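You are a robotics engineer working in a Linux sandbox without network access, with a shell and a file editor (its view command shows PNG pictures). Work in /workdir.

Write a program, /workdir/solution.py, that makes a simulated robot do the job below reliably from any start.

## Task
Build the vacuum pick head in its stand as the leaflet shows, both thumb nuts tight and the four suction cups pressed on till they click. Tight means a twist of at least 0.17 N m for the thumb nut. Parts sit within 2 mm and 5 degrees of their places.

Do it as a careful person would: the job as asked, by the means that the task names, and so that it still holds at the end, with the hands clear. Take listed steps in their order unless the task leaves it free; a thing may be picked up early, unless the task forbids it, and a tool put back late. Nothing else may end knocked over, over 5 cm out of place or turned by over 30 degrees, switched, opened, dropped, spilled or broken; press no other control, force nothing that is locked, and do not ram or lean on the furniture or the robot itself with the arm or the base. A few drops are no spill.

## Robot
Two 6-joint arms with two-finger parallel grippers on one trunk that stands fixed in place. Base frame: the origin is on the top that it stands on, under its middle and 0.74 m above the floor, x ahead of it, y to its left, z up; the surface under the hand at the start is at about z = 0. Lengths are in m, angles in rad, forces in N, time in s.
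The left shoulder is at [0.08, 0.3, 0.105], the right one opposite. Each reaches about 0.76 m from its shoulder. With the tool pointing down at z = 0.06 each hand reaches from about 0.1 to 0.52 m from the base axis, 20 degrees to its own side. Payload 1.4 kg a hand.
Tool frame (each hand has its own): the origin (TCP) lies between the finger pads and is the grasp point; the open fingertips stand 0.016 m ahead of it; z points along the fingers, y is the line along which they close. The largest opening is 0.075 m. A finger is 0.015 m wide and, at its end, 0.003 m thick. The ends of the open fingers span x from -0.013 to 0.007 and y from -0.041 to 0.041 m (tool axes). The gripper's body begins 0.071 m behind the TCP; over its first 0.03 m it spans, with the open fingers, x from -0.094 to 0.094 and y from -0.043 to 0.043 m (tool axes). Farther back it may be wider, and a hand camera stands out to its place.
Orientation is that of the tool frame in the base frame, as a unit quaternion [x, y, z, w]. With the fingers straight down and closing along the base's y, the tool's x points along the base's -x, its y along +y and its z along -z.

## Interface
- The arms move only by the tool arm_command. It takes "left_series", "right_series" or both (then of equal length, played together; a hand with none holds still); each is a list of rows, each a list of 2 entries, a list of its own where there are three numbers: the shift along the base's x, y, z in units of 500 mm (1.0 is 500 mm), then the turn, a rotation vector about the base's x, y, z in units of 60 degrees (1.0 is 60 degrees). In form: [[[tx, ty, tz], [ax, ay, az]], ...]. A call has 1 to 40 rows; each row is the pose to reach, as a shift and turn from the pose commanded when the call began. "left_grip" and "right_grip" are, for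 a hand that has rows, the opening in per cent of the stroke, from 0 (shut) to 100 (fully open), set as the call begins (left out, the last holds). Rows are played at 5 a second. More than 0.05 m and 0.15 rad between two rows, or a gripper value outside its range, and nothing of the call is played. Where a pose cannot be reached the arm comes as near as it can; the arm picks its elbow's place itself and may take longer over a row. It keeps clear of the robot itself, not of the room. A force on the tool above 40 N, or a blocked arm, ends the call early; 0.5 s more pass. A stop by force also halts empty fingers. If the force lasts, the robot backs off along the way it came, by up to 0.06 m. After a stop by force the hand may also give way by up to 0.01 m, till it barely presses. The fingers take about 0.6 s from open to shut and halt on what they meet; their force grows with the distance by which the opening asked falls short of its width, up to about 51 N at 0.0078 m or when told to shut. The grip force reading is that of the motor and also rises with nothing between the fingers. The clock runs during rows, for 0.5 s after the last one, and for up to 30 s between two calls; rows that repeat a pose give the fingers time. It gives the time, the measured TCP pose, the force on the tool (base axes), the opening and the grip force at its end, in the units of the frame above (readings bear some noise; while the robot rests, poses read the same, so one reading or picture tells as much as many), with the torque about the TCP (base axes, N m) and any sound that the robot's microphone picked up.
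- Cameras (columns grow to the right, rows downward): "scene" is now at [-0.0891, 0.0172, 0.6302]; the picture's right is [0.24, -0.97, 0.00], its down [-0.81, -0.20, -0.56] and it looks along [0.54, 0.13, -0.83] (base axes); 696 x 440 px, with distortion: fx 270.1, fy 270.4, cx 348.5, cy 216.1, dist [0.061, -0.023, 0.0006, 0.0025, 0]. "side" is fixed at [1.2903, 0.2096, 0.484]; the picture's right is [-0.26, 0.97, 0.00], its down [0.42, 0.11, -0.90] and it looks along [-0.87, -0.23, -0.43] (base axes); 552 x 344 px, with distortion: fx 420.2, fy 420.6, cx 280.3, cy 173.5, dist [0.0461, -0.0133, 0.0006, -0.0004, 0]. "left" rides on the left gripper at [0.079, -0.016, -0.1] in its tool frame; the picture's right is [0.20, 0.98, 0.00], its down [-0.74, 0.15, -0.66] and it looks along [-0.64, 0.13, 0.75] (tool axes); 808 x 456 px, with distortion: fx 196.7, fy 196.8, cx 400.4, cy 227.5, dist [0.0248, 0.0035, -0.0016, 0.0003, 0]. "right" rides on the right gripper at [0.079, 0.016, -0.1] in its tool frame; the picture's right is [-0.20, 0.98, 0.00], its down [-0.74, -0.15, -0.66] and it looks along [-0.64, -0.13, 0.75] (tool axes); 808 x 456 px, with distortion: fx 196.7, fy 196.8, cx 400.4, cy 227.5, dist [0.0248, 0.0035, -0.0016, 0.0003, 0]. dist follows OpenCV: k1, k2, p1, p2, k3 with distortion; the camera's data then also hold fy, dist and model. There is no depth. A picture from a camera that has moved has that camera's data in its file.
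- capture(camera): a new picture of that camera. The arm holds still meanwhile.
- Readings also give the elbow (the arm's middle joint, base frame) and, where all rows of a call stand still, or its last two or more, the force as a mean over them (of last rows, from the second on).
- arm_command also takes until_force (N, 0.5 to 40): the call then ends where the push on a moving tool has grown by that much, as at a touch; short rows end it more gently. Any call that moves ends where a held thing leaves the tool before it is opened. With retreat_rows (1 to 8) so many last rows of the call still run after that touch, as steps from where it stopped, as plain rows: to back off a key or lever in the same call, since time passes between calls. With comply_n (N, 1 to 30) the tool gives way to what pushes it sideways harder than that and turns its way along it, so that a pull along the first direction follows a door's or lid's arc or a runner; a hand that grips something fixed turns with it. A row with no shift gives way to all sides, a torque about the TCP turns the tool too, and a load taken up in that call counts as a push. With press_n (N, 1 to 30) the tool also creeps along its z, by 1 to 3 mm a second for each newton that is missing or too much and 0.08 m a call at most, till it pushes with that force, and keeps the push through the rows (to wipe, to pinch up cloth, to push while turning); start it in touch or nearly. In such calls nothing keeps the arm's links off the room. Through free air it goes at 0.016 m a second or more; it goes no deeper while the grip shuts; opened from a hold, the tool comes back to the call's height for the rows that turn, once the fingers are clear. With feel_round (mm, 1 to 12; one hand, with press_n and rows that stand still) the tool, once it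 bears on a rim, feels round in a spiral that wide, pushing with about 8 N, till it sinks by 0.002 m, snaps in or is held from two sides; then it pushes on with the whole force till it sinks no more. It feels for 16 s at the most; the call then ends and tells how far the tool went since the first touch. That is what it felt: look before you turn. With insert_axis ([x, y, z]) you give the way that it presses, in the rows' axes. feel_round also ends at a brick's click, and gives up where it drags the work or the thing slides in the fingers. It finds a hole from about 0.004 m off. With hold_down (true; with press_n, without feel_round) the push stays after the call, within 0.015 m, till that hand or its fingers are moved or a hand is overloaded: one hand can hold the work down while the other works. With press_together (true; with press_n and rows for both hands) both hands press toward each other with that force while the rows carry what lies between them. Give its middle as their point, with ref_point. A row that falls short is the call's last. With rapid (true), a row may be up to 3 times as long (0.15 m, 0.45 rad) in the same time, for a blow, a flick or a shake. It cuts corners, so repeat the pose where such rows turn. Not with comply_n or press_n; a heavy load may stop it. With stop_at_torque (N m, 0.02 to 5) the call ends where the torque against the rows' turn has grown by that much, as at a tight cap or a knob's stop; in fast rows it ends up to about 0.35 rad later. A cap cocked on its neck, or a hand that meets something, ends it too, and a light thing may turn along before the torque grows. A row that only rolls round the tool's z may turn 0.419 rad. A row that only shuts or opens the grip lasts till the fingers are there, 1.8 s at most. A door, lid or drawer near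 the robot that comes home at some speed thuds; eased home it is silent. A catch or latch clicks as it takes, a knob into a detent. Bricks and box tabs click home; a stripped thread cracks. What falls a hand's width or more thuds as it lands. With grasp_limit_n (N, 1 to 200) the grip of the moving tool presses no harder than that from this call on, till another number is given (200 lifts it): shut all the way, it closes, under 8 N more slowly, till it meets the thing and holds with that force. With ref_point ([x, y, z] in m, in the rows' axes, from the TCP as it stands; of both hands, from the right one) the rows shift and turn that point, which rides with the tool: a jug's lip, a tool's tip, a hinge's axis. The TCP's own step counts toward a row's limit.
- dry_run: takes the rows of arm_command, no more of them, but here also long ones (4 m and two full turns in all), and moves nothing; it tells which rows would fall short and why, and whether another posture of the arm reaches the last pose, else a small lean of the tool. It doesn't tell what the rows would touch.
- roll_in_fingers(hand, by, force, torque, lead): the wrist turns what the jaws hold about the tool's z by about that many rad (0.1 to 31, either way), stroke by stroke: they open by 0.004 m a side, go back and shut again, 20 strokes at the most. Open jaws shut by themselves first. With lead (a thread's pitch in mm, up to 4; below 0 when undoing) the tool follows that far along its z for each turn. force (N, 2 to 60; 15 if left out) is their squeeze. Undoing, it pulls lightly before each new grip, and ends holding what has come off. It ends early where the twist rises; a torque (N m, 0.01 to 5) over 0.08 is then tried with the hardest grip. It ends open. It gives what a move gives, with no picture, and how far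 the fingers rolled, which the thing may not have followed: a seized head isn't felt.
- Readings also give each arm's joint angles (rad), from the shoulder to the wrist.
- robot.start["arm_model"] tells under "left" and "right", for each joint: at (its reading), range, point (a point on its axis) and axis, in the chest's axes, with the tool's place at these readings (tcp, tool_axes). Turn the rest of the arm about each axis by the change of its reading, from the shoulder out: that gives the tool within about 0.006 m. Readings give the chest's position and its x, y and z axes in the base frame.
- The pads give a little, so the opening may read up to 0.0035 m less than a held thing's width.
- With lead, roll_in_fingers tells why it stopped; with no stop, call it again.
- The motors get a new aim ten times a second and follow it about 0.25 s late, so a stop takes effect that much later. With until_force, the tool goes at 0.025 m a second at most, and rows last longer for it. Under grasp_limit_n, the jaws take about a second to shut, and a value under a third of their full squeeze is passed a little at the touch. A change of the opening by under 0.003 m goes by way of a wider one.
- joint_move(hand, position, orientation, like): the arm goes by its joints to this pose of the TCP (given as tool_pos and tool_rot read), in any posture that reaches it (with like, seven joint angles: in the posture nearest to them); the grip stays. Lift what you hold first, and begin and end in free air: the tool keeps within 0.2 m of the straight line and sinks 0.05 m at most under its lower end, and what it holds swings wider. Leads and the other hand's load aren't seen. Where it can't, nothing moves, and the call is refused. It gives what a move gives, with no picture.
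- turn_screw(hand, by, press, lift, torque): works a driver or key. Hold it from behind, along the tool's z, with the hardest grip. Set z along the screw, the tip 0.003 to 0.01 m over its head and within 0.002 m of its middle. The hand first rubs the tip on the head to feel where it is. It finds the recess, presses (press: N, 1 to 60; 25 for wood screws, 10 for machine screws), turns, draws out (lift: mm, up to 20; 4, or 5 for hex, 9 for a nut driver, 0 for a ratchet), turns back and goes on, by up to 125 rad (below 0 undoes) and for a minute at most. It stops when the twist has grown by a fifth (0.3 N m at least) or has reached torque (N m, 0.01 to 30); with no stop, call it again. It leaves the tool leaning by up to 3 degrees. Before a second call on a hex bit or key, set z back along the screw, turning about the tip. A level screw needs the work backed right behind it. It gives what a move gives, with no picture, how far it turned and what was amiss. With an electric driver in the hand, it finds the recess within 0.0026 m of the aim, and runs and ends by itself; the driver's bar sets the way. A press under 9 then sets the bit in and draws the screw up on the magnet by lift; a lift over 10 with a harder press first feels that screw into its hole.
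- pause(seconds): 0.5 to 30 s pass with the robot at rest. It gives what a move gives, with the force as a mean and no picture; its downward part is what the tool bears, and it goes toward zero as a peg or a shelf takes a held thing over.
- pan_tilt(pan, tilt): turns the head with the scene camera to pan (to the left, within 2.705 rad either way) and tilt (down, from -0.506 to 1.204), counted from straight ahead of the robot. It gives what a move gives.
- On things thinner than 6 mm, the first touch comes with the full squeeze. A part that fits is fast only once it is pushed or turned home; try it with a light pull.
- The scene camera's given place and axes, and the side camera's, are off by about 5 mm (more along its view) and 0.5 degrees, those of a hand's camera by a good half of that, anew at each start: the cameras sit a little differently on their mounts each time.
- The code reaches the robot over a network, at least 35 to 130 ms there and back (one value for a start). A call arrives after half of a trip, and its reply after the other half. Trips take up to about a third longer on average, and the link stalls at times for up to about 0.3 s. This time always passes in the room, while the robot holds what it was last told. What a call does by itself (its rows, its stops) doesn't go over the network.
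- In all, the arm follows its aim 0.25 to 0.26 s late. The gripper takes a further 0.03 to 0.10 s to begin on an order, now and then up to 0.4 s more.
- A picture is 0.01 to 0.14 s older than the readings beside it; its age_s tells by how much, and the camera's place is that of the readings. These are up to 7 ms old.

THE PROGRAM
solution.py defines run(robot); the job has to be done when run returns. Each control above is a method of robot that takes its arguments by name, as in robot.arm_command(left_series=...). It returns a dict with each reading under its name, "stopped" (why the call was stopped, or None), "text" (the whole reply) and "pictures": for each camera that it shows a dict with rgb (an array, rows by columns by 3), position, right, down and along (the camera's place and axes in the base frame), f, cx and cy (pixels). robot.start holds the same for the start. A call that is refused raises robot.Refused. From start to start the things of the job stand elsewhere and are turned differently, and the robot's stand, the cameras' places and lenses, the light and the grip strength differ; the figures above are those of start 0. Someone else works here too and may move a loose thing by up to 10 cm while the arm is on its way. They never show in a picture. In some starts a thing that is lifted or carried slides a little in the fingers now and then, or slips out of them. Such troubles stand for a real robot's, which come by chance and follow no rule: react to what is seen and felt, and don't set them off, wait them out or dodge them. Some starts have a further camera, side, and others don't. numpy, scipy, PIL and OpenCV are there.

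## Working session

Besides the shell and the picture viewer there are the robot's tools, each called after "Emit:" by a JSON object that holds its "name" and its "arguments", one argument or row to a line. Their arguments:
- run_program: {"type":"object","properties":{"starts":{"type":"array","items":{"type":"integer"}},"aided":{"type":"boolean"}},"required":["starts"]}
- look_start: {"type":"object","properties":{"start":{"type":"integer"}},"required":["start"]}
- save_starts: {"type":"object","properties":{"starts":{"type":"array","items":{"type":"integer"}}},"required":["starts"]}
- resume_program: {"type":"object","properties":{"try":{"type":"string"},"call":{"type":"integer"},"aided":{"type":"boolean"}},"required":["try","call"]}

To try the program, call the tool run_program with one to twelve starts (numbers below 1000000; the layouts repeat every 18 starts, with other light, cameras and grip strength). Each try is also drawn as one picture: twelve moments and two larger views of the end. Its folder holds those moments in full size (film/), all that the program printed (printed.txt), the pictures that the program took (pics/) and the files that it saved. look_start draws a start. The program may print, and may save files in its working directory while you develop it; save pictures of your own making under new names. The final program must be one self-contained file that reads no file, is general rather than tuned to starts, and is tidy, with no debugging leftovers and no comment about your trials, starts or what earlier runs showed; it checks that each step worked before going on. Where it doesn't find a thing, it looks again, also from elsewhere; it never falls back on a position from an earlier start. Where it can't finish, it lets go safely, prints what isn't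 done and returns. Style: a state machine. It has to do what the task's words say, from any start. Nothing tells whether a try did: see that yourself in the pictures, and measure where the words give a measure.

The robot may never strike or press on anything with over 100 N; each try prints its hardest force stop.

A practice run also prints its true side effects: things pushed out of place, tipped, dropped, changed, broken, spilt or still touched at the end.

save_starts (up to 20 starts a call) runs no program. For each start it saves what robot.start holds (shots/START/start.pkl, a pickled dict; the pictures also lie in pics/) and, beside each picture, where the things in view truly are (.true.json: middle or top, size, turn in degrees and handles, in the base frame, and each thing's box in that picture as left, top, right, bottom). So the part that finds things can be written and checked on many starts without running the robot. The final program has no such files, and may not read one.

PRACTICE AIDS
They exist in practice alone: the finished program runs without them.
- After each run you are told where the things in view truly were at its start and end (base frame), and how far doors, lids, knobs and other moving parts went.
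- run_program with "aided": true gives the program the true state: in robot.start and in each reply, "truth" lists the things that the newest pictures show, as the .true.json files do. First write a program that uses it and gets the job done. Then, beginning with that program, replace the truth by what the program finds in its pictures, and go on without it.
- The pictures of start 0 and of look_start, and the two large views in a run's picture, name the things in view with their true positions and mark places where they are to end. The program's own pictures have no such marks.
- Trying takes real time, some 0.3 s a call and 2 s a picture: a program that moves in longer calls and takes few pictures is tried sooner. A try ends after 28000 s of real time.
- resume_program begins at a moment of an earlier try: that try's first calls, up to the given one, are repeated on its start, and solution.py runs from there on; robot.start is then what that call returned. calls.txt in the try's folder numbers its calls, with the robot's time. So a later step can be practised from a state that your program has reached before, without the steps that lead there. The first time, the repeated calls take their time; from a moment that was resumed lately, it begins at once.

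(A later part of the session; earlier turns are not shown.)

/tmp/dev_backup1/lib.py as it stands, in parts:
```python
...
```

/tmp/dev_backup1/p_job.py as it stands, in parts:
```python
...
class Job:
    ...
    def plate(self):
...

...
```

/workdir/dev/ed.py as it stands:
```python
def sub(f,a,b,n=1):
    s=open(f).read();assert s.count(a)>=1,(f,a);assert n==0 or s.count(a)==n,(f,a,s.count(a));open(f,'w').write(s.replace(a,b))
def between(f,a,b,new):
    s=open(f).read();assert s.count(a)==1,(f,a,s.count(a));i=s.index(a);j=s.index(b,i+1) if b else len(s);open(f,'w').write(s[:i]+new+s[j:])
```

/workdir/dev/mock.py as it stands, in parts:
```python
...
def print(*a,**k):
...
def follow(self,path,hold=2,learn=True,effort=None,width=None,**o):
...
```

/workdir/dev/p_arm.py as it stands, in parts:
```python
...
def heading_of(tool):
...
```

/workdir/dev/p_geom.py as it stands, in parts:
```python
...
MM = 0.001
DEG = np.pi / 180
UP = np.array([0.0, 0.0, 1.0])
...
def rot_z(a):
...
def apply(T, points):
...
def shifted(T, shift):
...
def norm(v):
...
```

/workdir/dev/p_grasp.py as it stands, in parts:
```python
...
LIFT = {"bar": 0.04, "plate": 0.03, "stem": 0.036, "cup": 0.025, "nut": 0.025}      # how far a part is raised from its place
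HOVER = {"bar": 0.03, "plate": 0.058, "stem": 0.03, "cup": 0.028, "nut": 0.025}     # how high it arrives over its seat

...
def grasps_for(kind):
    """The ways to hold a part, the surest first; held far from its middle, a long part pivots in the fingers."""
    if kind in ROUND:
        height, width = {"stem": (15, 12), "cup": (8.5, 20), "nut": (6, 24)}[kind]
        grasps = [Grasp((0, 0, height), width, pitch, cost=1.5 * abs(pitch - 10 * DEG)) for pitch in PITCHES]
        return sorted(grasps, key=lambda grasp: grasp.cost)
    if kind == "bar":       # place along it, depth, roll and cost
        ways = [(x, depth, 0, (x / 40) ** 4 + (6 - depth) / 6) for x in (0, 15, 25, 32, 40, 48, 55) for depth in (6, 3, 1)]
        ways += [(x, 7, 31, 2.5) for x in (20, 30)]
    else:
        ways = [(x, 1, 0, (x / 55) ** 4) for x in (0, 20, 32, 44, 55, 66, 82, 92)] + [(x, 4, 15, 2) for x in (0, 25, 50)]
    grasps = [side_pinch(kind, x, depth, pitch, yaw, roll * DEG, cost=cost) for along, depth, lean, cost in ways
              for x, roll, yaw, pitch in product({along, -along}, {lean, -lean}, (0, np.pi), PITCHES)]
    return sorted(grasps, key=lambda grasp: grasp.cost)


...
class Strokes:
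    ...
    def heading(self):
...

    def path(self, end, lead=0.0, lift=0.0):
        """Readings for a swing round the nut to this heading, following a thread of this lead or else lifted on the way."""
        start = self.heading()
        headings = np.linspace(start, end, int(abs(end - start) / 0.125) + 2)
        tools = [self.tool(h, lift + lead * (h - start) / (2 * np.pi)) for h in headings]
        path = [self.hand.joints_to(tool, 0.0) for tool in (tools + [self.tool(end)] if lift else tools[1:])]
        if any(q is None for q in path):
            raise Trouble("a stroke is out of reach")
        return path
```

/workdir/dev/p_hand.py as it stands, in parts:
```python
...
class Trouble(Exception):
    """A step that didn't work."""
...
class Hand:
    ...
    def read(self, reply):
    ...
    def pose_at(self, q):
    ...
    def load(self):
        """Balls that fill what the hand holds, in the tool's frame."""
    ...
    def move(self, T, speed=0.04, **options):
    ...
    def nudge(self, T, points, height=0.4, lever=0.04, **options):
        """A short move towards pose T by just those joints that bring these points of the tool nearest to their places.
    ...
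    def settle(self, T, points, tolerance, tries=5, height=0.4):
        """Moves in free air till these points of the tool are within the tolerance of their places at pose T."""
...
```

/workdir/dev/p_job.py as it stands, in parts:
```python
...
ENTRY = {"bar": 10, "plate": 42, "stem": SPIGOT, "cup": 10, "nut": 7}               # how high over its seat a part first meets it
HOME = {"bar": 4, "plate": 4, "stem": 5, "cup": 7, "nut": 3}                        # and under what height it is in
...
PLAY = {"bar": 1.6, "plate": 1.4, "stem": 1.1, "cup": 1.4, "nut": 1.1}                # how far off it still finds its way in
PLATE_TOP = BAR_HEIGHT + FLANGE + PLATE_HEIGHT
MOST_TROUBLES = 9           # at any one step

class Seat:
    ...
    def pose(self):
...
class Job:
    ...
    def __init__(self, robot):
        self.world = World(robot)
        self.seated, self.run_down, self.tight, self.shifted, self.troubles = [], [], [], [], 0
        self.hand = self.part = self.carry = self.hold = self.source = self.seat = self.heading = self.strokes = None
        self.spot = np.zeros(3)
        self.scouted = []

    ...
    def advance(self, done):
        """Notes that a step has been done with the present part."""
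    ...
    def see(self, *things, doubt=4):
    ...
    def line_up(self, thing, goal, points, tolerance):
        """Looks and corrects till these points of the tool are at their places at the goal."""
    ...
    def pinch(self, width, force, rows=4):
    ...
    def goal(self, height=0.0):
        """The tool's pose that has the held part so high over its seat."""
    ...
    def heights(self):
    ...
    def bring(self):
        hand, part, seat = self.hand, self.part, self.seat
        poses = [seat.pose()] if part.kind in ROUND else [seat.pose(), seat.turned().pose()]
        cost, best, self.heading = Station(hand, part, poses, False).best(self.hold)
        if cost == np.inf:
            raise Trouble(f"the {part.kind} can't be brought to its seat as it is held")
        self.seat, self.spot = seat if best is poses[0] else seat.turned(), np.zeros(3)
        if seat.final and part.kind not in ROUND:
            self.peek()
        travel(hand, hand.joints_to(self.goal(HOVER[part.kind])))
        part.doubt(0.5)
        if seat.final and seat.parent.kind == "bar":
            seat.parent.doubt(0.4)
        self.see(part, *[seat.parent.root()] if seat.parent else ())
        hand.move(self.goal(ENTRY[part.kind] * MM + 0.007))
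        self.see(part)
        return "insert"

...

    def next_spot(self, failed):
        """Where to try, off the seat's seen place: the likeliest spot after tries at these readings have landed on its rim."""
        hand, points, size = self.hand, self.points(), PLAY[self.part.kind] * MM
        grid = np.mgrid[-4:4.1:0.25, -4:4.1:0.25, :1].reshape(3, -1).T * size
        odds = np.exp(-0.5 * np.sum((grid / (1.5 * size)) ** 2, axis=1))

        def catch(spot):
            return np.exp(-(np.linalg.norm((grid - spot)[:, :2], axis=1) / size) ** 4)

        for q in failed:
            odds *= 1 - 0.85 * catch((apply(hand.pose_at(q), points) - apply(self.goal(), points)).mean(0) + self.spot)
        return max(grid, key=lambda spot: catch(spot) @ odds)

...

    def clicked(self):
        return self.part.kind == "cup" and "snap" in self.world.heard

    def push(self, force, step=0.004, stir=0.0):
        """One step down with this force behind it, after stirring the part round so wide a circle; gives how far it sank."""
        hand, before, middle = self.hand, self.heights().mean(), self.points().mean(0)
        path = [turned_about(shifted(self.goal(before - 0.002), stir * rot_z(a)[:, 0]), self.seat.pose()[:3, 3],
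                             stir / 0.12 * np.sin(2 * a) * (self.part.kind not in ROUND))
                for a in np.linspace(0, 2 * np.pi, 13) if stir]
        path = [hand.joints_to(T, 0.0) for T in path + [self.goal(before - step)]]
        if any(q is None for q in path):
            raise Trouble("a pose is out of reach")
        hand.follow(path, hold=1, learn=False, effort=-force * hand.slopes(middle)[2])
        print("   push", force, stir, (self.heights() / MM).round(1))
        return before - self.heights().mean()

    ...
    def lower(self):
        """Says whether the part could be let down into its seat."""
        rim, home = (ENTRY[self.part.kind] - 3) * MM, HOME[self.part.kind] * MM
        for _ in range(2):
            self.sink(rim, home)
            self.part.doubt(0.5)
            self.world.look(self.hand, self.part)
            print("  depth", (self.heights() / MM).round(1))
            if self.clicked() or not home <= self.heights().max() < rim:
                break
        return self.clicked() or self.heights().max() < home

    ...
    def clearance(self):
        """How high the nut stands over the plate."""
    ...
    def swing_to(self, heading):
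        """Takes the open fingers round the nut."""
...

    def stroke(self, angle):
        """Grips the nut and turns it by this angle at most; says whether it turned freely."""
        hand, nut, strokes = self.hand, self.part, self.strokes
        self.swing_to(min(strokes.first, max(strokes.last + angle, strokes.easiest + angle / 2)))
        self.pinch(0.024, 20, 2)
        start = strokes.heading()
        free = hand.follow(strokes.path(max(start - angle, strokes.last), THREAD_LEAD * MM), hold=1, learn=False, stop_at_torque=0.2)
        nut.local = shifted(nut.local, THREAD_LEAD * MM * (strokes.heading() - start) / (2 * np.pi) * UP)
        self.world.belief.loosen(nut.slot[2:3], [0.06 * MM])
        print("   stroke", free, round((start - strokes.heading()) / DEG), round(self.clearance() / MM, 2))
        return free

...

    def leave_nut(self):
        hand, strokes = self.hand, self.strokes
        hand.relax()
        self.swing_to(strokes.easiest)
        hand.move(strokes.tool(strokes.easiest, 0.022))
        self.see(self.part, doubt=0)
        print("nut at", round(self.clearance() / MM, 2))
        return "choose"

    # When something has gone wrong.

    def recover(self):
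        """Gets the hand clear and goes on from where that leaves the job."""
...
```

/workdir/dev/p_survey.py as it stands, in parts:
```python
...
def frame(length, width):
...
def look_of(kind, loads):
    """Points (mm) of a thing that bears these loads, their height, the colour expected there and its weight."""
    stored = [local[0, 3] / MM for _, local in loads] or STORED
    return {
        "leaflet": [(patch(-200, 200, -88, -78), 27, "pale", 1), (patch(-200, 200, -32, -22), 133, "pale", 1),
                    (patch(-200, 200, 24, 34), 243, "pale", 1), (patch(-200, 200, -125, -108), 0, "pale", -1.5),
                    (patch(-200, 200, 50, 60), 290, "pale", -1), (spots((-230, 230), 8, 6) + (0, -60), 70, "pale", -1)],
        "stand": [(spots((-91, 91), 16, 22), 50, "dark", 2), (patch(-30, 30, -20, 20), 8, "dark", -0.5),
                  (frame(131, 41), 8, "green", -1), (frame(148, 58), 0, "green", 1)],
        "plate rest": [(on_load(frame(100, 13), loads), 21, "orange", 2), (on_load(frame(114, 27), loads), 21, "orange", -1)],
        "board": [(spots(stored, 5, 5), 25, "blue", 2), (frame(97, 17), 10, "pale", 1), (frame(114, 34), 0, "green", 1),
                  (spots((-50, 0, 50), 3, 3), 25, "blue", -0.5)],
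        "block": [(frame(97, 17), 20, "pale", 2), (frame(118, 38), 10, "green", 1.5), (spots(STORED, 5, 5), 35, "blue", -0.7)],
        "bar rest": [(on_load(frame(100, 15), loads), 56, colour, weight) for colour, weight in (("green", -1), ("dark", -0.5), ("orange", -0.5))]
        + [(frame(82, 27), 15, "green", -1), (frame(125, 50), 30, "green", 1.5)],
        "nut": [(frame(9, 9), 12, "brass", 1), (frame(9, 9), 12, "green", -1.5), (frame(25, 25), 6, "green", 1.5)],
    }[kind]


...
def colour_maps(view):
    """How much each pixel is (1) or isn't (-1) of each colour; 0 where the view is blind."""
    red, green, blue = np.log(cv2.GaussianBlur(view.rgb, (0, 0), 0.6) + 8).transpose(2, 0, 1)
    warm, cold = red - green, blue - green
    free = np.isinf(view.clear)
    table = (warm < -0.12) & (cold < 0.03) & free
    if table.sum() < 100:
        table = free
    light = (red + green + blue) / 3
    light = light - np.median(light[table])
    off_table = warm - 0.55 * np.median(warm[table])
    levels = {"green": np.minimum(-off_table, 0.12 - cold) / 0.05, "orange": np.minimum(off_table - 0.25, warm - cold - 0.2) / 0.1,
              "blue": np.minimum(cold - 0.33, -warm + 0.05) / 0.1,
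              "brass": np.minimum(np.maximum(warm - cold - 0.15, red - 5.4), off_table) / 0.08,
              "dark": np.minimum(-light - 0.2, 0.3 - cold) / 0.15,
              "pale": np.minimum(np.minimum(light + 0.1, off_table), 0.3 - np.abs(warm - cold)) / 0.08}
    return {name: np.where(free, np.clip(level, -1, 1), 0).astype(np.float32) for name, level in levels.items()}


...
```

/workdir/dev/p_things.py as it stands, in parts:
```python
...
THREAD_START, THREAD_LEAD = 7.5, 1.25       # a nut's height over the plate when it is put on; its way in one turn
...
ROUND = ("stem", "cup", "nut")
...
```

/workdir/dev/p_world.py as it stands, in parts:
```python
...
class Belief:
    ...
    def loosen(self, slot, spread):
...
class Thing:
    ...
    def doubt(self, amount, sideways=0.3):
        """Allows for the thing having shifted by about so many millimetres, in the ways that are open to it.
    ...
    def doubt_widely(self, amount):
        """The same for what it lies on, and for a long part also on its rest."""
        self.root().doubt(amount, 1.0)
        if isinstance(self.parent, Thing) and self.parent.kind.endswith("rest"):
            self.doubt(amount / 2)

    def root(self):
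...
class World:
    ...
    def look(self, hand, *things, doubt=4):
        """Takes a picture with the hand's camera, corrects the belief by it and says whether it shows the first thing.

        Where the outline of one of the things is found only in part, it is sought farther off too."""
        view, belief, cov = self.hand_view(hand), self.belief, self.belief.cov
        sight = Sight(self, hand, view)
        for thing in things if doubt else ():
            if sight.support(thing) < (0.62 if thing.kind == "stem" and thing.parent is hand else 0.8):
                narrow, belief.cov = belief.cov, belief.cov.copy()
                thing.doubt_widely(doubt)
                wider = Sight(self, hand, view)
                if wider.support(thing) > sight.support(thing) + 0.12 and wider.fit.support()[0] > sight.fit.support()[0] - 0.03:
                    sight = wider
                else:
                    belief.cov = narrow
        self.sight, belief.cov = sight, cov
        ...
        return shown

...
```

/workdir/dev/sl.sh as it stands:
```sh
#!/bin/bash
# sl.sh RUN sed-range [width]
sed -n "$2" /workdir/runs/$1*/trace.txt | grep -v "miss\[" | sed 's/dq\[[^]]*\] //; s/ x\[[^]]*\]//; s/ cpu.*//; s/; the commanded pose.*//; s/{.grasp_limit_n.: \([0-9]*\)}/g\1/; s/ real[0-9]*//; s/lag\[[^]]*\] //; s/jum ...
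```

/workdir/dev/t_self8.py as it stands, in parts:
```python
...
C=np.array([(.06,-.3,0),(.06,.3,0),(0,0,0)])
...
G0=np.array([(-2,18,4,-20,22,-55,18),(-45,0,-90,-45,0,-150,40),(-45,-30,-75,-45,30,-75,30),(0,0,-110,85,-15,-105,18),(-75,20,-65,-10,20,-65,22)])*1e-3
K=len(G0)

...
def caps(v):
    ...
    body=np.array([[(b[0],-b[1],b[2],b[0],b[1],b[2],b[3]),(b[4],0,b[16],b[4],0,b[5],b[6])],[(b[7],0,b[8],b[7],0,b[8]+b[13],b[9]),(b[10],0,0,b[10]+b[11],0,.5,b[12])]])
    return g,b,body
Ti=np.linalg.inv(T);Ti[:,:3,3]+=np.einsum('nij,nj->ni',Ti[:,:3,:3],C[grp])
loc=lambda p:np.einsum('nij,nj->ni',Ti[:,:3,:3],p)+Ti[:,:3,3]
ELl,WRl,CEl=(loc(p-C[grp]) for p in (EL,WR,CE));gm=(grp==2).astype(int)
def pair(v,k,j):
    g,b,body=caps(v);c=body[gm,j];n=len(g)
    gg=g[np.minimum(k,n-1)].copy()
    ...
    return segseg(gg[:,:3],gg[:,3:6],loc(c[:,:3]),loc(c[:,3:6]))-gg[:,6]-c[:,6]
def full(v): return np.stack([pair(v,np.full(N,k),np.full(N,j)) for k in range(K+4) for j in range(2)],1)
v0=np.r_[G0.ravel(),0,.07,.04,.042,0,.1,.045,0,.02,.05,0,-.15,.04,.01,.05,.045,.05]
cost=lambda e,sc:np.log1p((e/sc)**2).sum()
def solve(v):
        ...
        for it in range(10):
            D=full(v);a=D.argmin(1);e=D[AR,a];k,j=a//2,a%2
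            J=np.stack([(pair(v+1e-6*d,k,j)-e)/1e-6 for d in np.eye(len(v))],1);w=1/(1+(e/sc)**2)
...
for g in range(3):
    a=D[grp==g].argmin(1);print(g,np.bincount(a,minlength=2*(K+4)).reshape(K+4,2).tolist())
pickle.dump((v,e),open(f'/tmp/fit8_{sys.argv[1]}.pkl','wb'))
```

```bash
cd /workdir/dev; python3 - <<'EOF'
s=open('t_self8.py').read()
s=s.replace("K=len(G0)","vv=pickle.load(open('/tmp/fit8_0.pkl','rb'))[0];G0=np.vstack([vv[:35].reshape(5,7),np.array([-45,0,-80,-45,0,-160,30])*1e-3]);K=len(G0)")
s=s.replace("    return g,b,body\n","    return g,b,np.vstack([body[0]+(.06,.3,0,.06,.3,0,0),body[0]+(.06,-.3,0,.06,-.3,0,0),body[1]])\n")
s=s.replace(";Ti[:,:3,3]+=np.einsum('nij,nj->ni',Ti[:,:3,:3],C[grp])","").replace("loc(p-C[grp])","loc(p)").replace("c=body[gm,j]","c=body[j]")
s=s.replace("np.full(N,j)) for k in range(K+4) for j in range(2)]","JJ[j]) for k in range(K+4) for j in range(4)]")
s=s.replace("def full(v)","JJ=[np.full(N,0),np.full(N,1),np.where(grp==0,2,4),np.where(grp==0,3,5)];JJ=np.array(JJ)\ndef full(v)")
s=s.replace("k,j=a//2,a%2","k=a//4;j=JJ[a%4,AR]").replace("minlength=2*(K+4)).reshape(K+4,2)","minlength=4*(K+4)).reshape(K+4,4)")
s=s.replace("v0=np.r_[G0.ravel(),0,.07,.04,.042,0,.1,.045,0,.02,.05,0,-.15,.04,.01,.05,.045,.05]","v0=np.r_[G0.ravel(),vv[35:]]").replace("fit8_{","fit10_{")
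open('t_self10.py','w').write(s)
EOF
for k in 0 1; do (OMP_NUM_THREADS=1 nohup python3 t_self10.py $k 900 > /tmp/o$k 2>&1 &) ; done
cp -r /workdir/dev /tmp/devcopy 2>/dev/null; mkdir -p old/v25; cp p_*.py old/v25/
grep -n "^[a-z_]*: \|!!\|^carry\|Not done" ../runs/025_start186/trace.txt | grep -v "torque grew\|snap" | sed 's/; the commanded pose.*//' | cut -c1-150 | head -24; ./sl.sh 025_start186 '18,100p' | grep -v nudge; sleep 20; cat /tmp/o0
```

```text
16:carry bar right 9.56 [-48.   0.   5.] 65 3.8 True Carry 9.6
22:carry bar right 9.99 [-48.   0.  10.] 68 4.7 True Carry 10.0
63:insert: the bar isn't where it was thought to be
68:recover: the bar isn't where it was thought to be
74:bring: the bar can't be brought to its seat as it is held
80:bring: the bar can't be brought to its seat as it is held
85:bring: the bar can't be brought to its seat as it is held
90:bring: the bar can't be brought to its seat as it is held
95:bring: the bar can't be brought to its seat as it is held
100:bring: the bar can't be brought to its seat as it is held
105:bring: the bar can't be brought to its seat as it is held
110:bring: the bar can't be brought to its seat as it is held
125:Not done: 1 bar to fit, 4 stem to fit, 1 plate to fit, 2 nut to fit, 4 cup to fit, 2 nut to tighten
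  #11 t45 r n33 p[523.3 59.3 128.7] F[-8 -7 -4] w75.4
  #12 LOOK r True sup0.83 z1.9  st0.8
      sees stand s0.84 at[517.5 58.0 0.0] yaw1.1
=== choose #12 t45
carry bar right 9.99 [-48.   0.  10.] 68 4.7 True Carry 10.0
=== approach #12 t45
  #13 t55 r n15 p[702.4 -83.5 120.6] F[0 0 2] w48.1
  #14 LOOK r True sup0.85 z3.5  ba0.8
      sees bar s0.82 at[783.0 -70.1 34.0] yaw8.8 true[785 -73 45] yaw-171.0 tilt0 err[-2.0 2.9 0.0]
  #15 t57 r n5 p[709.7 -81.7 84.9] F[-10 -4 0] w48.1
  #16 LOOK r True sup0.82 z2.5  ba0.9 ba0.9
      sees bar s0.95 at[783.5 -70.9 34.0] yaw8.8 true[785 -73 45] yaw-171.0 tilt0 err[-1.5 2.1 0.0]
  #17 t58 r n2 p[712.7 -81.5 89.3] F[-6 -2 1] w48.1
  #18 t60 r n7 p[725.0 -77.6 56.7] F[-13 -5 1] w48.1
  #19 LOOK r True sup0.86 z3.8  ba0.8 ba0.9
      sees bar s0.92 at[782.6 -71.5 34.0] yaw8.9 true[785 -73 45] yaw-171.0 tilt0 err[-2.4 1.5 0.0]
  #20 t62 r n2 p[725.5 -80.6 55.9] F[-5 -2 1] w48.1
=== take #20 t62
  #21 t63 r n4 p[725.6 -80.6 55.9] F[-5 -1 0] w35.9 g200
  #22 LOOK r True sup0.84 z3.1  ba0.8 ba0.8
      sees bar s0.82 at[782.9 -72.0 34.0] yaw8.9 true[785 -73 45] yaw-171.0 tilt0 err[-2.1 1.0 0.0]
  #23 t66 r n8 p[709.1 -85.8 86.2] F[8 4 -4] w35.9
  #24 LOOK r True sup0.82 z3.4  ba0.8 ba1.0
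      held bar s0.96 at[762.3 -79.7 57.8] yaw8.1 true[767 -79 68] yaw-172.0 tilt3 err[-4.0 -0.5 0.7]
=== bring #24 t66
  #25 t72 r n21 p[457.4 49.3 107.5] F[1 1 -1] w35.9
  #26 LOOK r True sup0.84 z8.4  st0.8 ba0.8
      held bar s0.82 at[503.9 72.1 74.9] yaw24.0 true[509 75 84] yaw-156.0 tilt7 err[-4.1 -2.3 1.8]
  #27 t76 r n12 p[452.4 75.9 101.9] F[0 3 -0] w35.9
  #28 LOOK r True sup0.76 z6.3  st1.0 ba0.7
      held bar s0.73 at[507.7 89.6 57.6] yaw7.2 true[506 89 69] yaw-172.0 tilt23 err[5.7 -0.0 -1.2]
  #29 t78 r n6 p[438.9 78.1 117.7] F[-2 1 6] w35.9
  #30 LOOK r True sup0.65 z5.8  ba0.6
      held bar s0.63 at[495.4 88.5 77.7] yaw7.0 true[495 86 93] yaw-172.0 tilt20 err[4.0 1.4 -4.9]
=== insert #30 t78
  #31 t81 r n2 p[436.7 96.8 122.3] F[-13 1 24] w35.1
  #32 LOOK r False sup0.50 z4.2  ba0.5
      held bar s0.47 at[497.0 101.1 86.8] yaw5.0 true[488 100 93] yaw-176.0 tilt28 err[11.8 1.9 4.4]
insert: the bar isn't where it was thought to be
=== recover #32 t81
  #33 t84 r n8 p[437.4 101.1 131.0] F[0 3 -9] w35.5
  #34 LOOK r False sup0.42 z2.7  ba0.4
      held bar s0.40 at[497.0 103.0 94.1] yaw4.1 true[482 97 84] yaw179.0 tilt42 err[18.0 7.4 20.6]
recover: the bar isn't where it was thought to be
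=== recover #34 t84
  #35 t86 r n6 p[437.9 99.0 154.9] F[-1 1 -10] w35.5
  #36 LOOK r True sup0.91 z4.3  ba0.9
      held bar s0.91 at[473.4 94.3 101.3] yaw-1.8 true[484 93 107] yaw178.0 tilt42 err[-3.6 3.1 2.6]
=== bring #36 t86
bring: the bar can't be brought to its seat as it is held
=== recover #36 t86
  #37 t89 r n6 p[439.2 95.0 178.3] F[-2 -0 -8] w35.5
  #38 LOOK r True sup0.90 z0.5  ba0.9
      held bar s0.90 at[474.0 89.1 124.6] yaw-3.0 true[485 88 130] yaw176.0 tilt43 err[-3.9 3.0 2.8]
=== bring #38 t89
bring: the bar can't be brought to its seat as it is held
=== recover #38 t89
  #39 LOOK r True sup0.93 z0.5  ba0.9
      held bar s0.93 at[474.1 89.2 124.6] yaw-3.1 true[485 88 130] yaw176.0 tilt43 err[-3.8 3.1 2.8]
=== bring #39 t89
bring: the bar can't be brought to its seat as it is held
=== recover #39 t89
  #40 LOOK r True sup0.91 z0.3  ba0.9
      held bar s0.91 at[473.9 89.2 124.7] yaw-3.1 true[485 88 130] yaw176.0 tilt43 err[-3.9 3.2 2.8]
=== bring #40 t89
bring: the bar can't be brought to its seat as it is held
=== recover #40 t89
  #41 LOOK r True sup0.90 z0.1  ba0.9
      held bar s0.90 at[473.9 89.2 124.8] yaw-3.1 true[485 88 131] yaw176.0 tilt43 err[-3.9 3.2 1.9]
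=== bring #41 t89
bring: the bar can't be brought to its seat as it is held
=== recover #41 t89
  #42 LOOK r True sup0.90 z0.1  ba0.9
      held bar s0.90 at[473.9 89.3 124.9] yaw-3.0 true[485 88 131] yaw176.0 tilt43 err[-3.9 3.2 2.0]
=== bring #42 t89
bring: the bar can't be brought to its seat as it is held
[ 538 1013 1024]
2804 2804 
```

```bash
cd /workdir/runs; for s in 180 181 182 183 187 189 191 193 194; do echo -n "$s "; awk '/^carry (bar|plate)/{c=$0} /^=== take/{if(c!="")printf "%s :: ", substr(c,7,70); c=""} /^=== shift/{printf "SHIFT "} /held (bar|plate)/{match($0,/tilt[0-9]+/); printf "%s ", substr($0,RSTART+4,RLENGTH-4)} /^seated (bar|plate)/{printf "\n    "}' 025_start$s/trace.txt; echo; done | grep -v "^ *$"; cat ../dev/mock.py | head -60
```

```text
180 bar left 11.95 [-30.  -4.   5.] 62 3.9 False Carry 11.9 :: 3 1 0 1 1 0 
    plate left 7.34 [ 0. -1.  0.] 50 2.7 False Carry 7.3 :: 1 1 1 0 1 0 
181 bar right 7.66 [-40.   0.   8.] 59 3.0 True Carry 7.7 :: 2 0 1 1 0 1 
    SHIFT plate left 5.94 [-55.   0.   3.] 53 2.7 True Carry 5.9 :: 1 1 0 1 1 0 
182 bar left 4.5 [0. 0. 5.] 50 0.7 True Carry 4.5 :: 1 0 1 0 0 0 
    plate left 5.59 [-32.   0.   3.] 53 1.4 True Carry 5.6 :: 1 0 1 0 1 0 
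183 bar left 3.15 [0. 0. 5.] 45 0.6 True Carry 3.2 :: 1 0 1 1 0 0 
    plate left 2.65 [0. 0. 3.] 30 0.3 True Carry 2.6 :: 1 1 1 1 1 1 
187 bar left 4.77 [-20.  -4.   5.] 25 3.1 False Carry 4.8 :: 2 1 1 1 1 0 
    plate left 2.62 [0. 0. 3.] 35 0.4 True Carry 2.6 :: 0 1 1 0 0 0 
189 bar left 1.27 [0. 0. 5.] 10 0.0 True Carry 1.3 :: 0 1 1 0 0 0 
    plate left 2.02 [0. 0. 3.] 10 0.0 True Carry 2.0 :: 0 0 1 1 1 1 
191 bar left 10.97 [20. -4.  5.] 56 3.6 False Carry 11.0 :: 2 0 1 1 1 0 
    plate left 3.44 [20.  0.  3.] 50 1.0 True Carry 3.4 :: 0 0 6 3 3 3 
193 bar left 1.21 [0. 0. 5.] 10 0.0 True Carry 1.2 :: 1 0 0 0 1 0 
    plate left 2.32 [0. 0. 3.] 5 0.1 True Carry 2.3 :: 0 0 0 0 2 1 
194 bar left 1.23 [0. 0. 5.] 10 0.0 True Carry 1.2 :: 1 0 1 0 1 0 
    plate left 3.72 [44.  0.  3.] 5 1.2 True Carry 3.7 :: 0 2 1 1 2 1 
# a kinematic stand-in for the robot: finds Python errors and planning failures without the simulator
exec(open('/workdir/dev/lib.py').read());exec(open('/workdir/dev/fake.py').read())
import traceback
VERB='-v' in sys.argv
_p=print
def print(*a,**k):
    if VERB or not str(a[0]).startswith((' ','seated','nut at','carry','strokes')): _p(*a,**k)
    elif a[0]=='carry': _p(f'{a[1][:2]}{a[2][0]}{a[3]:.1f}p{a[5]}'+(f'{a[4]}'.replace('.','').replace('  ',' ')+'*'*(not a[7]) +(f'SHIFT(was {a[9]})' if a[8]=='Shift' else '') if a[1] in('bar','plate') else 'RELAY'*(a[8]=='Relay')),end=' ')
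    elif a[0]=='strokes': _p(f'T{a[1][0]}p{a[2]}:{a[3]-a[4]}^{JOB.strokes.lift*1000:.0f}',end=' ')
ROWS=[0,0]
def send(self,aims,width=None,**o):
    ROWS[0]+=len(aims)+3
    w=self.world;w.reply={'text':'snap','stopped':None};w.heard='snap'*(STATE[0]=='press')
    if width is not None: self.width=width if width>0 else (JOB.carry.grasp.width if STATE[0]=='take' else JOB.carry.pinch.width if STATE[0]=='shift' else .023)
    self.aim=aims[-1];return True
def follow(self,path,hold=2,learn=True,effort=None,width=None,**o):
    self.send(list(path)+[path[-1]]*hold,width)
    if STATE[0] in('insert','press') and effort is not None:
        old=self.q;self.q=path[-1];d=JOB.heights().min()
        if d<0: self.q=self.joints_to(shifted(self.pose(),-d*UP),0)
    elif 'stop_at_torque' in o and JOB.clearance()<0: return False
    elif effort is None or STATE[0]=='shift': self.q=path[-1]
    return True
def look(self,*a,**k): ROWS[1]+=1;return True
Job.recover=lambda s:None;Hand.send=send;Hand.follow=follow;World.look=look;Hand.take_command=lambda s:None
for s in [int(a) for a in sys.argv[1:] if a!='-v']:
    w=fake_world(s);w.robot.Refused=KeyError;JOB=Job.__new__(Job);r=FakeRobot();r.start=start(s);Job.__init__(JOB,r);JOB.world=w;t=time.time();ROWS[:]=0,0
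    for h in w.hands.values(): h.q=PARKED[h.side].copy();h.aim=h.q
    STATE=['choose'];_p(s,end=': ')
    try:
        while STATE[0]: last=STATE[0];STATE[0]=JOB.step(STATE[0])
    except Exception: traceback.print_exc()
    _p('END',last,f'cpu{time.time()-t:.0f} move{ROWS[0]/5:.0f} looks{ROWS[1]}',flush=True)
```

```bash
cd /workdir/dev; python3 - <<'EOF'
from ed import *
# tightening
between('p_job.py','    def stroke(self, angle):','    def leave_nut(self):','''    def stroke(self, angle, force, pace, torque):
        """Grips the nut and turns it by this angle at most; says whether it turned without that torque against it."""
        hand, nut, strokes = self.hand, self.part, self.strokes
        self.swing_to(min(strokes.first, max(strokes.last + angle, strokes.easiest + angle / 2)))
        self.pinch(0.024, force, 2 + force // 20)
        start = strokes.heading()
        free = hand.follow(strokes.path(max(start - angle, strokes.last), pace, THREAD_LEAD * MM), hold=2, learn=False, stop_at_torque=torque)
        sunk = THREAD_LEAD * MM * (start - strokes.heading()) / (2 * np.pi)
        nut.local = shifted(nut.local, -min(sunk, max(self.clearance(), 0)) * UP)
        self.world.belief.loosen(nut.slot[2:3], [0.06 * MM])
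        print("   stroke", free, round((start - strokes.heading()) / DEG), round(self.clearance() / MM, 2), force)
        return free

    def screw(self):
        """Runs the nut down till it is just clear of the plate."""
        turned, stops = 0.0, 0
        while stops < 4 and self.turns < MOST_TURNS:
            angle = (self.clearance() - 0.0008) / (THREAD_LEAD * MM) * 2 * np.pi
            if angle < 0.5 or stops > 1 and self.clearance() < 0.002:
                self.advance(self.run_down)
                return "tighten" if len(self.run_down) == 2 else "leave_nut"
            stops = 0 if self.stroke(angle, 20, 0.125, 0.13) else stops + 1
            turned += min(angle, self.strokes.first - self.strokes.last)
            if stops or turned > min(5.0, angle - 0.5):
                self.see(self.part, doubt=0)
                self.turns, turned = self.turns + turned / (2 * np.pi), 0.0
        raise Trouble("the nut doesn't go down")

    def tighten(self):
        """Turns the nut slowly in a firm grip till it stands against the torque twice running."""
        stops = 0
        for _ in range(30):
            stops = 0 if self.stroke(60 * DEG, 42, 0.035, TIGHT) else stops + 1
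            if stops == 2:
                return "leave_nut"
        raise Trouble("the nut doesn't get tight")

''')
sub('p_job.py','''        print("nut at", round(self.clearance() / MM, 2))
        return "choose"''','''        print("nut at", round(self.clearance() / MM, 2))
        if len(self.run_down) == 2:
            if self.clearance() > 0.002:
                raise Trouble("the nut has stopped short of the plate")
            self.advance(self.tight)
        return "choose"''')
sub('p_job.py','''        turned, stops = 0.0, 0
        while stops < 4 and self.turns < MOST_TURNS:''','''        turned, turns, stops = 0.0, 0.0, 0
        while stops < 4 and turns < 10:''')
sub('p_job.py','self.turns, turned = self.turns + turned / (2 * np.pi), 0.0','turns, turned = turns + turned / (2 * np.pi), 0.0')
sub('p_job.py','MOST_TROUBLES = 9 ','TIGHT = 0.26                # N m, with a margin over what the task asks for\nMOST_TROUBLES = 9 ')
sub('p_grasp.py','def path(self, end, lead=0.0, lift=0.0):','def path(self, end, pace=0.125, lead=0.0, lift=0.0):')
sub('p_grasp.py','int(abs(end - start) / 0.125) + 2','int(abs(end - start) / pace) + 2')
# held parts
sub('p_world.py','self.root().doubt(amount, 1.0)','self.root().doubt(amount, 0.4)')
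sub('p_world.py','(0.62 if thing.kind == "stem" and thing.parent is hand else 0.8)','(0.62 if thing.kind in ROUND and thing.parent is hand else 0.8)')
# search
between('p_job.py','    def next_spot(self, failed):','    def clicked(self):','''    def next_spot(self, tries):
        """Where to try, off the seat's seen place: the likeliest spot after tries that have borne on its rim at these readings.

        The camera judges least well along its line of sight."""
        hand, points, size = self.hand, self.points(), PLAY[self.part.kind] * MM
        grid = np.mgrid[-5:5.1:0.25, -5:5.1:0.25, :1].reshape(3, -1).T * size
        own = grid @ rot_z(heading_of(hand.pose())) / size
        odds = sum(share * np.exp(-0.5 * np.sum((own / spread) ** 2, axis=1)) for share, spread in ((1, 1.4), (0.15, (3.5, 1.6, 1))))

        def catch(spot):
            return np.exp(-(np.linalg.norm((grid - spot)[:, :2], axis=1) / size) ** 4)

        for readings in tries:
            spots = [(apply(hand.pose_at(q), points) - apply(self.goal(), points)).mean(0) + self.spot for q in readings]
            odds *= 1 - 0.85 * np.max([catch(spot) for spot in spots], axis=0)
        return max(grid, key=lambda spot: catch(spot) @ odds)

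    def insert(self):
        hand, entry, tries, self.world.heard = self.hand, ENTRY[self.part.kind] * MM, [], ""
        for _ in range(8):
            hand.nudge(self.goal(entry + 0.004), self.points())
            self.line_up(self.part, lambda: self.goal(entry + 0.003), self.points(), 0.9 * PLAY[self.part.kind] * MM)
            self.pushes = []
            if self.lower():
                return "press" if self.part.kind == "cup" and self.seat.final else "release"
            lowest = min(height for height, _ in self.pushes)
            tries.append([q for height, q in self.pushes if height < lowest + 0.002])
            hand.move(self.goal(entry + 0.007))
            self.part.doubt(0.7)
            self.see(self.part)
            self.spot = self.next_spot(tries)
            print("  spot", (self.spot / MM).round(1))
        raise Trouble(f"the {self.part.kind} doesn't go into its seat")

''')
sub('p_job.py','''        print("   push", force''','''        self.pushes.append((self.heights().mean(), hand.q + hand.slack))
        print("   push", force''')
sub('p_job.py','''        self.spot = np.zeros(3)
        self.scouted = []''','''        self.spot, self.pushes, self.scouted = np.zeros(3), [], []''')
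sub('p_job.py','rim, home = (ENTRY[self.part.kind] - 3) * MM, HOME[self.part.kind] * MM','rim, home = (ENTRY[self.part.kind] - 3) * MM, (HOME[self.part.kind] if self.seat.final else 3) * MM')
# bar
sub('p_grasp.py','(x / 40) ** 4 + (6 - depth) / 6) for x in (0, 15, 25, 32, 40, 48, 55)','(x / (34 + depth)) ** 6 + (6 - depth) / 6) for x in (0, 15, 25, 32, 40, 48)')
sub('p_grasp.py','HOVER = {"bar": 0.03,','HOVER = {"bar": 0.042,')
sub('p_job.py','''        hand.move(self.goal(ENTRY[part.kind] * MM + 0.007))
        self.see(part)
        return "insert"''','''        hand.settle(self.goal(HOVER[part.kind] - 0.004), self.points(), 0.006, 2)
        hand.move(self.goal(ENTRY[part.kind] * MM + 0.007))
        self.see(part)
        return "insert"''')
# nut on other ground
sub('p_survey.py','(frame(25, 25), 6, "green", 1.5)]','(frame(25, 25), 6, "ground", 1.5)]')
sub('p_survey.py','''    return {name: np.where(free''','''    levels["ground"] = np.maximum(levels["green"], np.minimum(-light, 0.12 - np.abs(warm - cold)) / 0.06)
    return {name: np.where(free''')
EOF
cat t_survey2.py; cat /tmp/o0 /tmp/o1; grep -n "spot \|^insert" ../runs/025_start183/trace.txt | head -12
```

```text
exec(open('/workdir/dev/lib.py').read())
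NAME={'leaflet':'leaflet','plate rest':'keeper plate','bar rest':'vacuum bar','block':'stem block','board':'peg board','nut':'thumb nut','stand':'x'}
R={};jobs=[]
if sys.argv[1]=='runs':
  for d in sorted(glob.glob('/workdir/runs/02[01]_*')+glob.glob('/workdir/runs/019_*')):
    f=sorted(glob.glob(d+'/pics/*scene.png'));L=pickle.load(open(d+'/log.pkl','rb'))
    jobs.append((int(d.split('start')[1]),load_pic(f[-1]),[l[3] for l in L if l[1]=='pan_tilt'][0],None))
else:
  for s in sorted(int(x) for x in os.listdir('/workdir/shots'))[int(sys.argv[1])::2]:
    if os.path.exists(f'/workdir/shots/{s}/start.pkl'): d=start(s);jobs.append((s,d['pictures']['scene'],d,json.load(open(f'/workdir/shots/{s}/pics/000_scene.true.json'))['things']))
for s,p,rep,seen in jobs:
    view=View(p);TT=truth(s%18)
    for side in SIDE: view.hide_balls(moved_balls(inverse(view.told),np.vstack(arm_balls(side,np.delete(rep[side+'_joint angles'],2),.075))))
    view.hide_balls(moved_balls(inverse(view.told),MAST_BALLS));o=Overview(view,lambda x:view.told,[],None)
    for kind in ("leaflet", "stand", "plate rest", "board", "block", "bar rest", "nut","nut"):
        sure,T=o.find(kind,LOADS[kind]);e=[norm(T[:2,3]-t['centre'][:2]) for t in TT if t['name']==NAME[kind]]
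        ok=(min(e)<.045) if e else sure>1.3
        R.setdefault(kind+(' ok' if ok else ' WRONG'),[]).append((round(sure,2),s))
        if ok or kind=='leaflet':
            for k,L in [(kind,pose())]+LOADS[kind]: o.cover(SHAPES[k],T@L)
    for kind in ("stand", "plate rest", "board", "block", "bar rest", "nut"): R.setdefault(kind+' WRONG',[]).append((round(o.find(kind,LOADS[kind])[0],2),s))
for k,v in sorted(R.items()): print(k,len(v),' '.join(f'{a}({b})' for a,b in sorted(v,reverse='WRONG' in k)[:6]))
[ 538 1013 1024]
2804 2804 2802 2796 [ 538 1013 1024]
2804 2804 136:  spot [0.  0.8 0. ]
158:  spot [-0.8  0.3  0. ]
184:  spot [-1.1  0.6  0. ]
206:  spot [ 1.4 -0.8  0. ]
230:  spot [-0.8 -0.8  0. ]
256:  spot [1.4 0.  0. ]
282:  spot [-1.9  0.3  0. ]
283:insert: the stem doesn't go into its seat
345:  spot [0. 0. 0.]
375:  spot [-0.3 -0.3  0. ]
1232:  spot [0.4 0.4 0. ]
1321:  spot [1.  0.7 0. ]
```

```bash
cd /workdir/dev; sed -n 85,400p ../runs/025_start183/trace.txt | grep "held stem\|^===\|spot\|depth\|sees stem\|^carry" | sed 's/ real.*//; s/ yaw[-0-9.]*//g' | cut -c1-150 | head -70
```

```text
carry stem left 1.88 [ 0.  0. 15.] 20 0.3 True Carry 1.9
=== approach #42 t81
      sees stem s0.84 at[311.1 -51.5 20.0] up[0.0 0.0] x[-0.1 0.1 0.0 0.0 0.0 0.0] true[318 -51 36] tilt0 err[-6.9 -0.5 -0.5]
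      sees stem s0.91 at[310.7 -51.3 20.0] up[0.0 0.0] x[-0.0 0.0 0.0 0.0 0.0 0.0] true[318 -51 36] tilt0 err[-7.3 -0.3 -0.5]
      sees stem s0.82 at[310.6 -51.0 20.0] up[0.0 0.0] x[-0.0 0.1 0.0 0.0 0.0 0.0] true[318 -51 36] tilt0 err[-7.4 0.0 -0.5]
=== take #49 t95
      sees stem s0.80 at[310.6 -50.9 20.0] up[0.0 0.0] x[-0.0 0.1 0.0 0.0 0.0 0.0] true[318 -51 36] tilt0 err[-7.4 0.1 -0.5]
      held stem s0.58 at[307.8 -46.7 49.5] up[4.6 -4.3] x[1.1 4.0 -5.9 105.1 -21.4 0.4] true[318 -49 54] tilt2 err[-9.0 1.1 10.9]
=== bring #53 t100
      held stem s0.68 at[426.3 303.2 91.2] up[11.9 1.2] x[1.5 5.2 -10.9 311.0 -90.7 15.6] true[435 304 101] tilt5 err[-5.5 -0.5 5.3]
      held stem s0.67 at[426.7 298.6 87.5] up[1.2 0.4] x[1.3 4.7 -11.7 327.7 -98.6 16.6] true[433 300 99] tilt16 err[-6.0 -1.3 4.0]
=== insert #57 t109
      held stem s0.67 at[428.7 298.7 85.9] up[1.3 0.2] x[1.2 4.4 -12.0 333.8 -101.7 17.0] true[434 300 98] tilt16 err[-4.9 -1.2 3.4]
      held stem s0.73 at[429.2 298.4 84.4] up[0.4 -0.1] x[1.6 4.9 -12.1 349.1 -110.9 17.7] true[434 299 96] tilt17 err[-4.7 -0.6 3.9]
  depth [17.2]
      held stem s0.72 at[426.5 297.2 84.8] up[0.9 0.2] x[1.7 5.1 -11.9 356.7 -115.9 18.5] true[432 298 96] tilt17 err[-5.3 -0.7 4.3]
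  spot [0.  0.8 0. ]
      held stem s0.71 at[426.7 299.3 84.6] up[1.0 -0.2] x[1.7 5.0 -12.1 358.4 -117.0 17.8] true[432 300 96] tilt17 err[-5.1 -0.8 4.1]
      held stem s0.65 at[428.9 299.3 84.2] up[-0.5 0.1] x[1.7 5.0 -12.2 362.0 -119.4 17.1] true[434 300 96] tilt19 err[-5.3 -0.7 3.7]
  depth [17.]
      held stem s0.65 at[423.5 300.6 83.9] up[0.0 -0.2] x[1.5 4.3 -13.0 350.0 -115.4 16.5] true[428 301 96] tilt18 err[-4.4 -0.5 3.4]
  spot [-0.8  0.3  0. ]
      held stem s0.69 at[424.1 298.8 83.9] up[-0.2 0.3] x[1.4 3.9 -13.4 346.6 -115.1 16.6] true[428 299 96] tilt18 err[-3.9 -0.2 3.4]
      held stem s0.63 at[425.7 298.9 84.9] up[-0.5 0.3] x[1.4 3.9 -13.4 347.7 -116.0 16.7] true[430 299 97] tilt18 err[-4.5 -0.1 3.4]
      held stem s0.65 at[428.9 298.6 83.3] up[-0.7 0.1] x[1.4 3.9 -13.4 349.3 -116.7 17.0] true[433 299 96] tilt18 err[-4.2 -0.4 2.8]
  depth [16.1]
      held stem s0.67 at[425.8 300.9 87.2] up[0.8 0.4] x[1.4 3.9 -13.7 357.3 -120.5 17.1] true[430 302 100] tilt17 err[-4.0 -0.9 2.7]
  spot [-1.1  0.6  0. ]
      held stem s0.68 at[427.9 300.5 84.8] up[1.1 0.2] x[1.4 4.0 -13.4 360.4 -122.4 16.7] true[432 301 97] tilt17 err[-3.8 -0.4 3.3]
      held stem s0.65 at[429.5 299.0 83.0] up[-0.2 0.2] x[1.8 4.5 -13.6 376.5 -131.9 19.4] true[433 300 96] tilt17 err[-3.6 -0.9 2.5]
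  depth [15.8]
      held stem s0.75 at[422.5 301.1 82.3] up[-2.4 -0.5] x[2.3 6.2 -15.1 326.6 -108.4 10.3] true[428 302 97] tilt17 err[-6.2 -1.1 0.8]
  spot [ 1.4 -0.8  0. ]
      held stem s0.67 at[426.4 299.0 83.0] up[-1.9 -0.1] x[2.3 6.1 -15.1 317.4 -108.9 7.5] true[432 300 98] tilt16 err[-6.1 -1.0 0.5]
      held stem s0.70 at[432.0 297.6 81.5] up[-1.3 0.0] x[2.3 5.9 -15.4 310.6 -107.7 7.2] true[437 298 97] tilt14 err[-5.4 -0.4 0.0]
  depth [14.3]
      held stem s0.67 at[428.4 296.1 86.4] up[0.5 0.3] x[2.3 5.5 -16.1 311.6 -109.4 8.2] true[433 297 102] tilt13 err[-4.5 -0.9 -0.1]
  spot [-0.8 -0.8  0. ]
      held stem s0.66 at[427.2 298.8 85.4] up[0.9 -0.3] x[2.1 5.1 -16.6 311.6 -110.9 8.6] true[432 299 101] tilt12 err[-4.6 -0.3 -0.2]
      held stem s0.67 at[429.0 297.7 78.9] up[-0.9 0.2] x[2.4 5.4 -17.3 313.0 -111.6 6.5] true[432 298 95] tilt9 err[-3.2 -0.3 -0.6]
  depth [11.7]
      held stem s0.67 at[420.7 298.3 85.7] up[2.8 0.3] x[2.9 6.6 -17.2 353.5 -127.8 9.8] true[425 299 102] tilt8 err[-3.6 -0.6 -0.8]
  spot [1.4 0.  0. ]
      held stem s0.68 at[428.4 298.5 87.6] up[2.2 0.5] x[2.9 6.7 -17.1 363.6 -132.3 10.2] true[432 299 104] tilt9 err[-3.1 -0.4 -1.0]
      held stem s0.77 at[429.8 298.9 79.8] up[-0.4 0.3] x[3.0 7.1 -16.5 368.0 -132.6 13.5] true[434 299 96] tilt12 err[-4.3 -0.1 -0.7]
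  depth [12.6]
      held stem s0.60 at[428.4 300.6 86.7] up[-2.1 -0.1] x[2.4 5.5 -15.8 328.5 -116.4 11.9] true[431 301 102] tilt11 err[-3.1 -0.5 0.2]
  spot [-1.9  0.3  0. ]
=== recover #133 t183
      held stem s0.74 at[431.7 301.1 113.2] up[-7.4 -0.7] x[1.7 2.9 -19.5 239.3 -85.1 10.0] true[431 301 130] tilt11 err[-1.3 -0.0 -1.5]
=== bring #135 t186
      held stem s0.75 at[427.0 299.6 97.0] up[-0.9 0.3] x[1.5 2.7 -20.1 223.1 -79.8 10.5] true[428 301 115] tilt4 err[-1.2 -1.3 -2.5]
      held stem s0.74 at[427.1 300.0 88.8] up[-0.4 0.2] x[1.5 2.7 -20.0 219.1 -79.0 10.6] true[429 302 107] tilt3 err[-2.0 -2.0 -2.7]
=== insert #139 t192
      held stem s0.79 at[427.0 299.3 84.5] up[0.1 0.3] x[1.6 2.8 -19.9 217.1 -77.6 10.2] true[429 301 103] tilt3 err[-2.0 -1.6 -3.0]
      held stem s0.66 at[428.2 299.9 77.6] up[1.2 -0.8] x[2.2 4.4 -20.2 251.4 -93.3 4.7] true[430 302 96] tilt3 err[-1.5 -2.3 -2.9]
  depth [10.3]
      held stem s0.67 at[427.7 300.6 78.0] up[0.3 -0.2] x[2.6 5.4 -19.7 273.2 -103.8 2.2] true[429 302 96] tilt2 err[-1.3 -1.5 -2.5]
  depth [10.7]
      held stem s0.78 at[423.6 301.1 87.6] up[2.2 -0.6] x[3.0 6.9 -18.2 309.9 -115.3 8.9] true[427 302 105] tilt2 err[-2.8 -1.1 -1.9]
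  spot [0. 0. 0.]
      held stem s0.72 at[426.2 299.5 86.6] up[1.5 -0.2] x[3.0 7.0 -18.1 314.0 -115.9 12.2] true[429 301 104] tilt1 err[-2.4 -1.6 -1.9]
      held stem s0.80 at[429.6 300.6 79.5] up[-0.3 -0.2] x[3.3 7.5 -17.5 324.5 -121.4 13.1] true[433 302 96] tilt2 err[-3.5 -1.5 -1.0]
  depth [12.2]
      held stem s0.77 at[426.6 300.2 87.2] up[0.7 -0.2] x[3.5 7.9 -17.2 333.5 -127.1 9.9] true[430 301 104] tilt1 err[-3.2 -0.9 -1.3]
  spot [-0.3 -0.3  0. ]
      held stem s0.76 at[426.4 299.0 85.6] up[0.9 -0.1] x[3.5 7.9 -17.1 333.9 -127.2 9.8] true[430 300 102] tilt1 err[-3.3 -1.1 -0.9]
```

```bash
cd /workdir/dev; ./sl.sh 025_start183 '97,114p'; python3 - <<'EOF'
import cv2,numpy as np,glob
ims=[cv2.imread(f'/workdir/runs/025_start183/ov{n:04d}.jpg') for n in (51,53,55,57)]
cv2.imwrite('/tmp/a.png',np.hstack([cv2.resize(i[170:450,420:600],None,fx=2,fy=2,interpolation=cv2.INTER_CUBIC) for i in ims]))
EOF
```

```text
      sees stem s0.82 at[310.6 -51.0 20.0] yaw62.2 true[318 -51 36] yaw-118.0 tilt0 err[-7.4 0.0 -0.5]
  #49 t95 l n2 p[309.0 -49.5 49.9] F[1 -0 2] w24.1
      nudge[-0.9 -0.4 1.9] -> [-0.5 0.1 0.6] [0.2 0.1 -0.0]
=== take #49 t95
  #50 t97 l n4 p[309.3 -49.3 49.5] F[-1 2 3] w10.6 g30
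  #51 LOOK l True sup0.89 z1.5  bl1.0 st0.8 st0.9 st0.8
      sees stem s0.80 at[310.6 -50.9 20.0] yaw62.2 true[318 -51 36] yaw-118.0 tilt0 err[-7.4 0.1 -0.5]
  #52 t100 l n7 p[309.7 -47.8 85.7] F[2 -2 -2] w10.7
  #53 LOOK l True sup0.87 z2.4  bl1.0 st0.6 st0.9 st0.9
      held stem s0.58 at[307.8 -46.7 49.5] yaw61.8 true[318 -49 54] yaw-110.0 tilt2 err[-9.0 1.1 10.9]
=== bring #53 t100
  #54 t106 l n22 p[424.5 301.1 130.4] F[0 -1 2] w10.7
  #55 LOOK l True sup0.81 z3.9  st0.7 ba0.9
      held stem s0.68 at[426.3 303.2 91.2] yaw116.1 true[435 304 101] yaw-57.0 tilt5 err[-5.5 -0.5 5.3]
  #56 t109 l n5 p[416.2 296.8 126.9] F[4 0 1] w10.7
  #57 LOOK l True sup0.81 z2.6  st0.7 ba0.9
```

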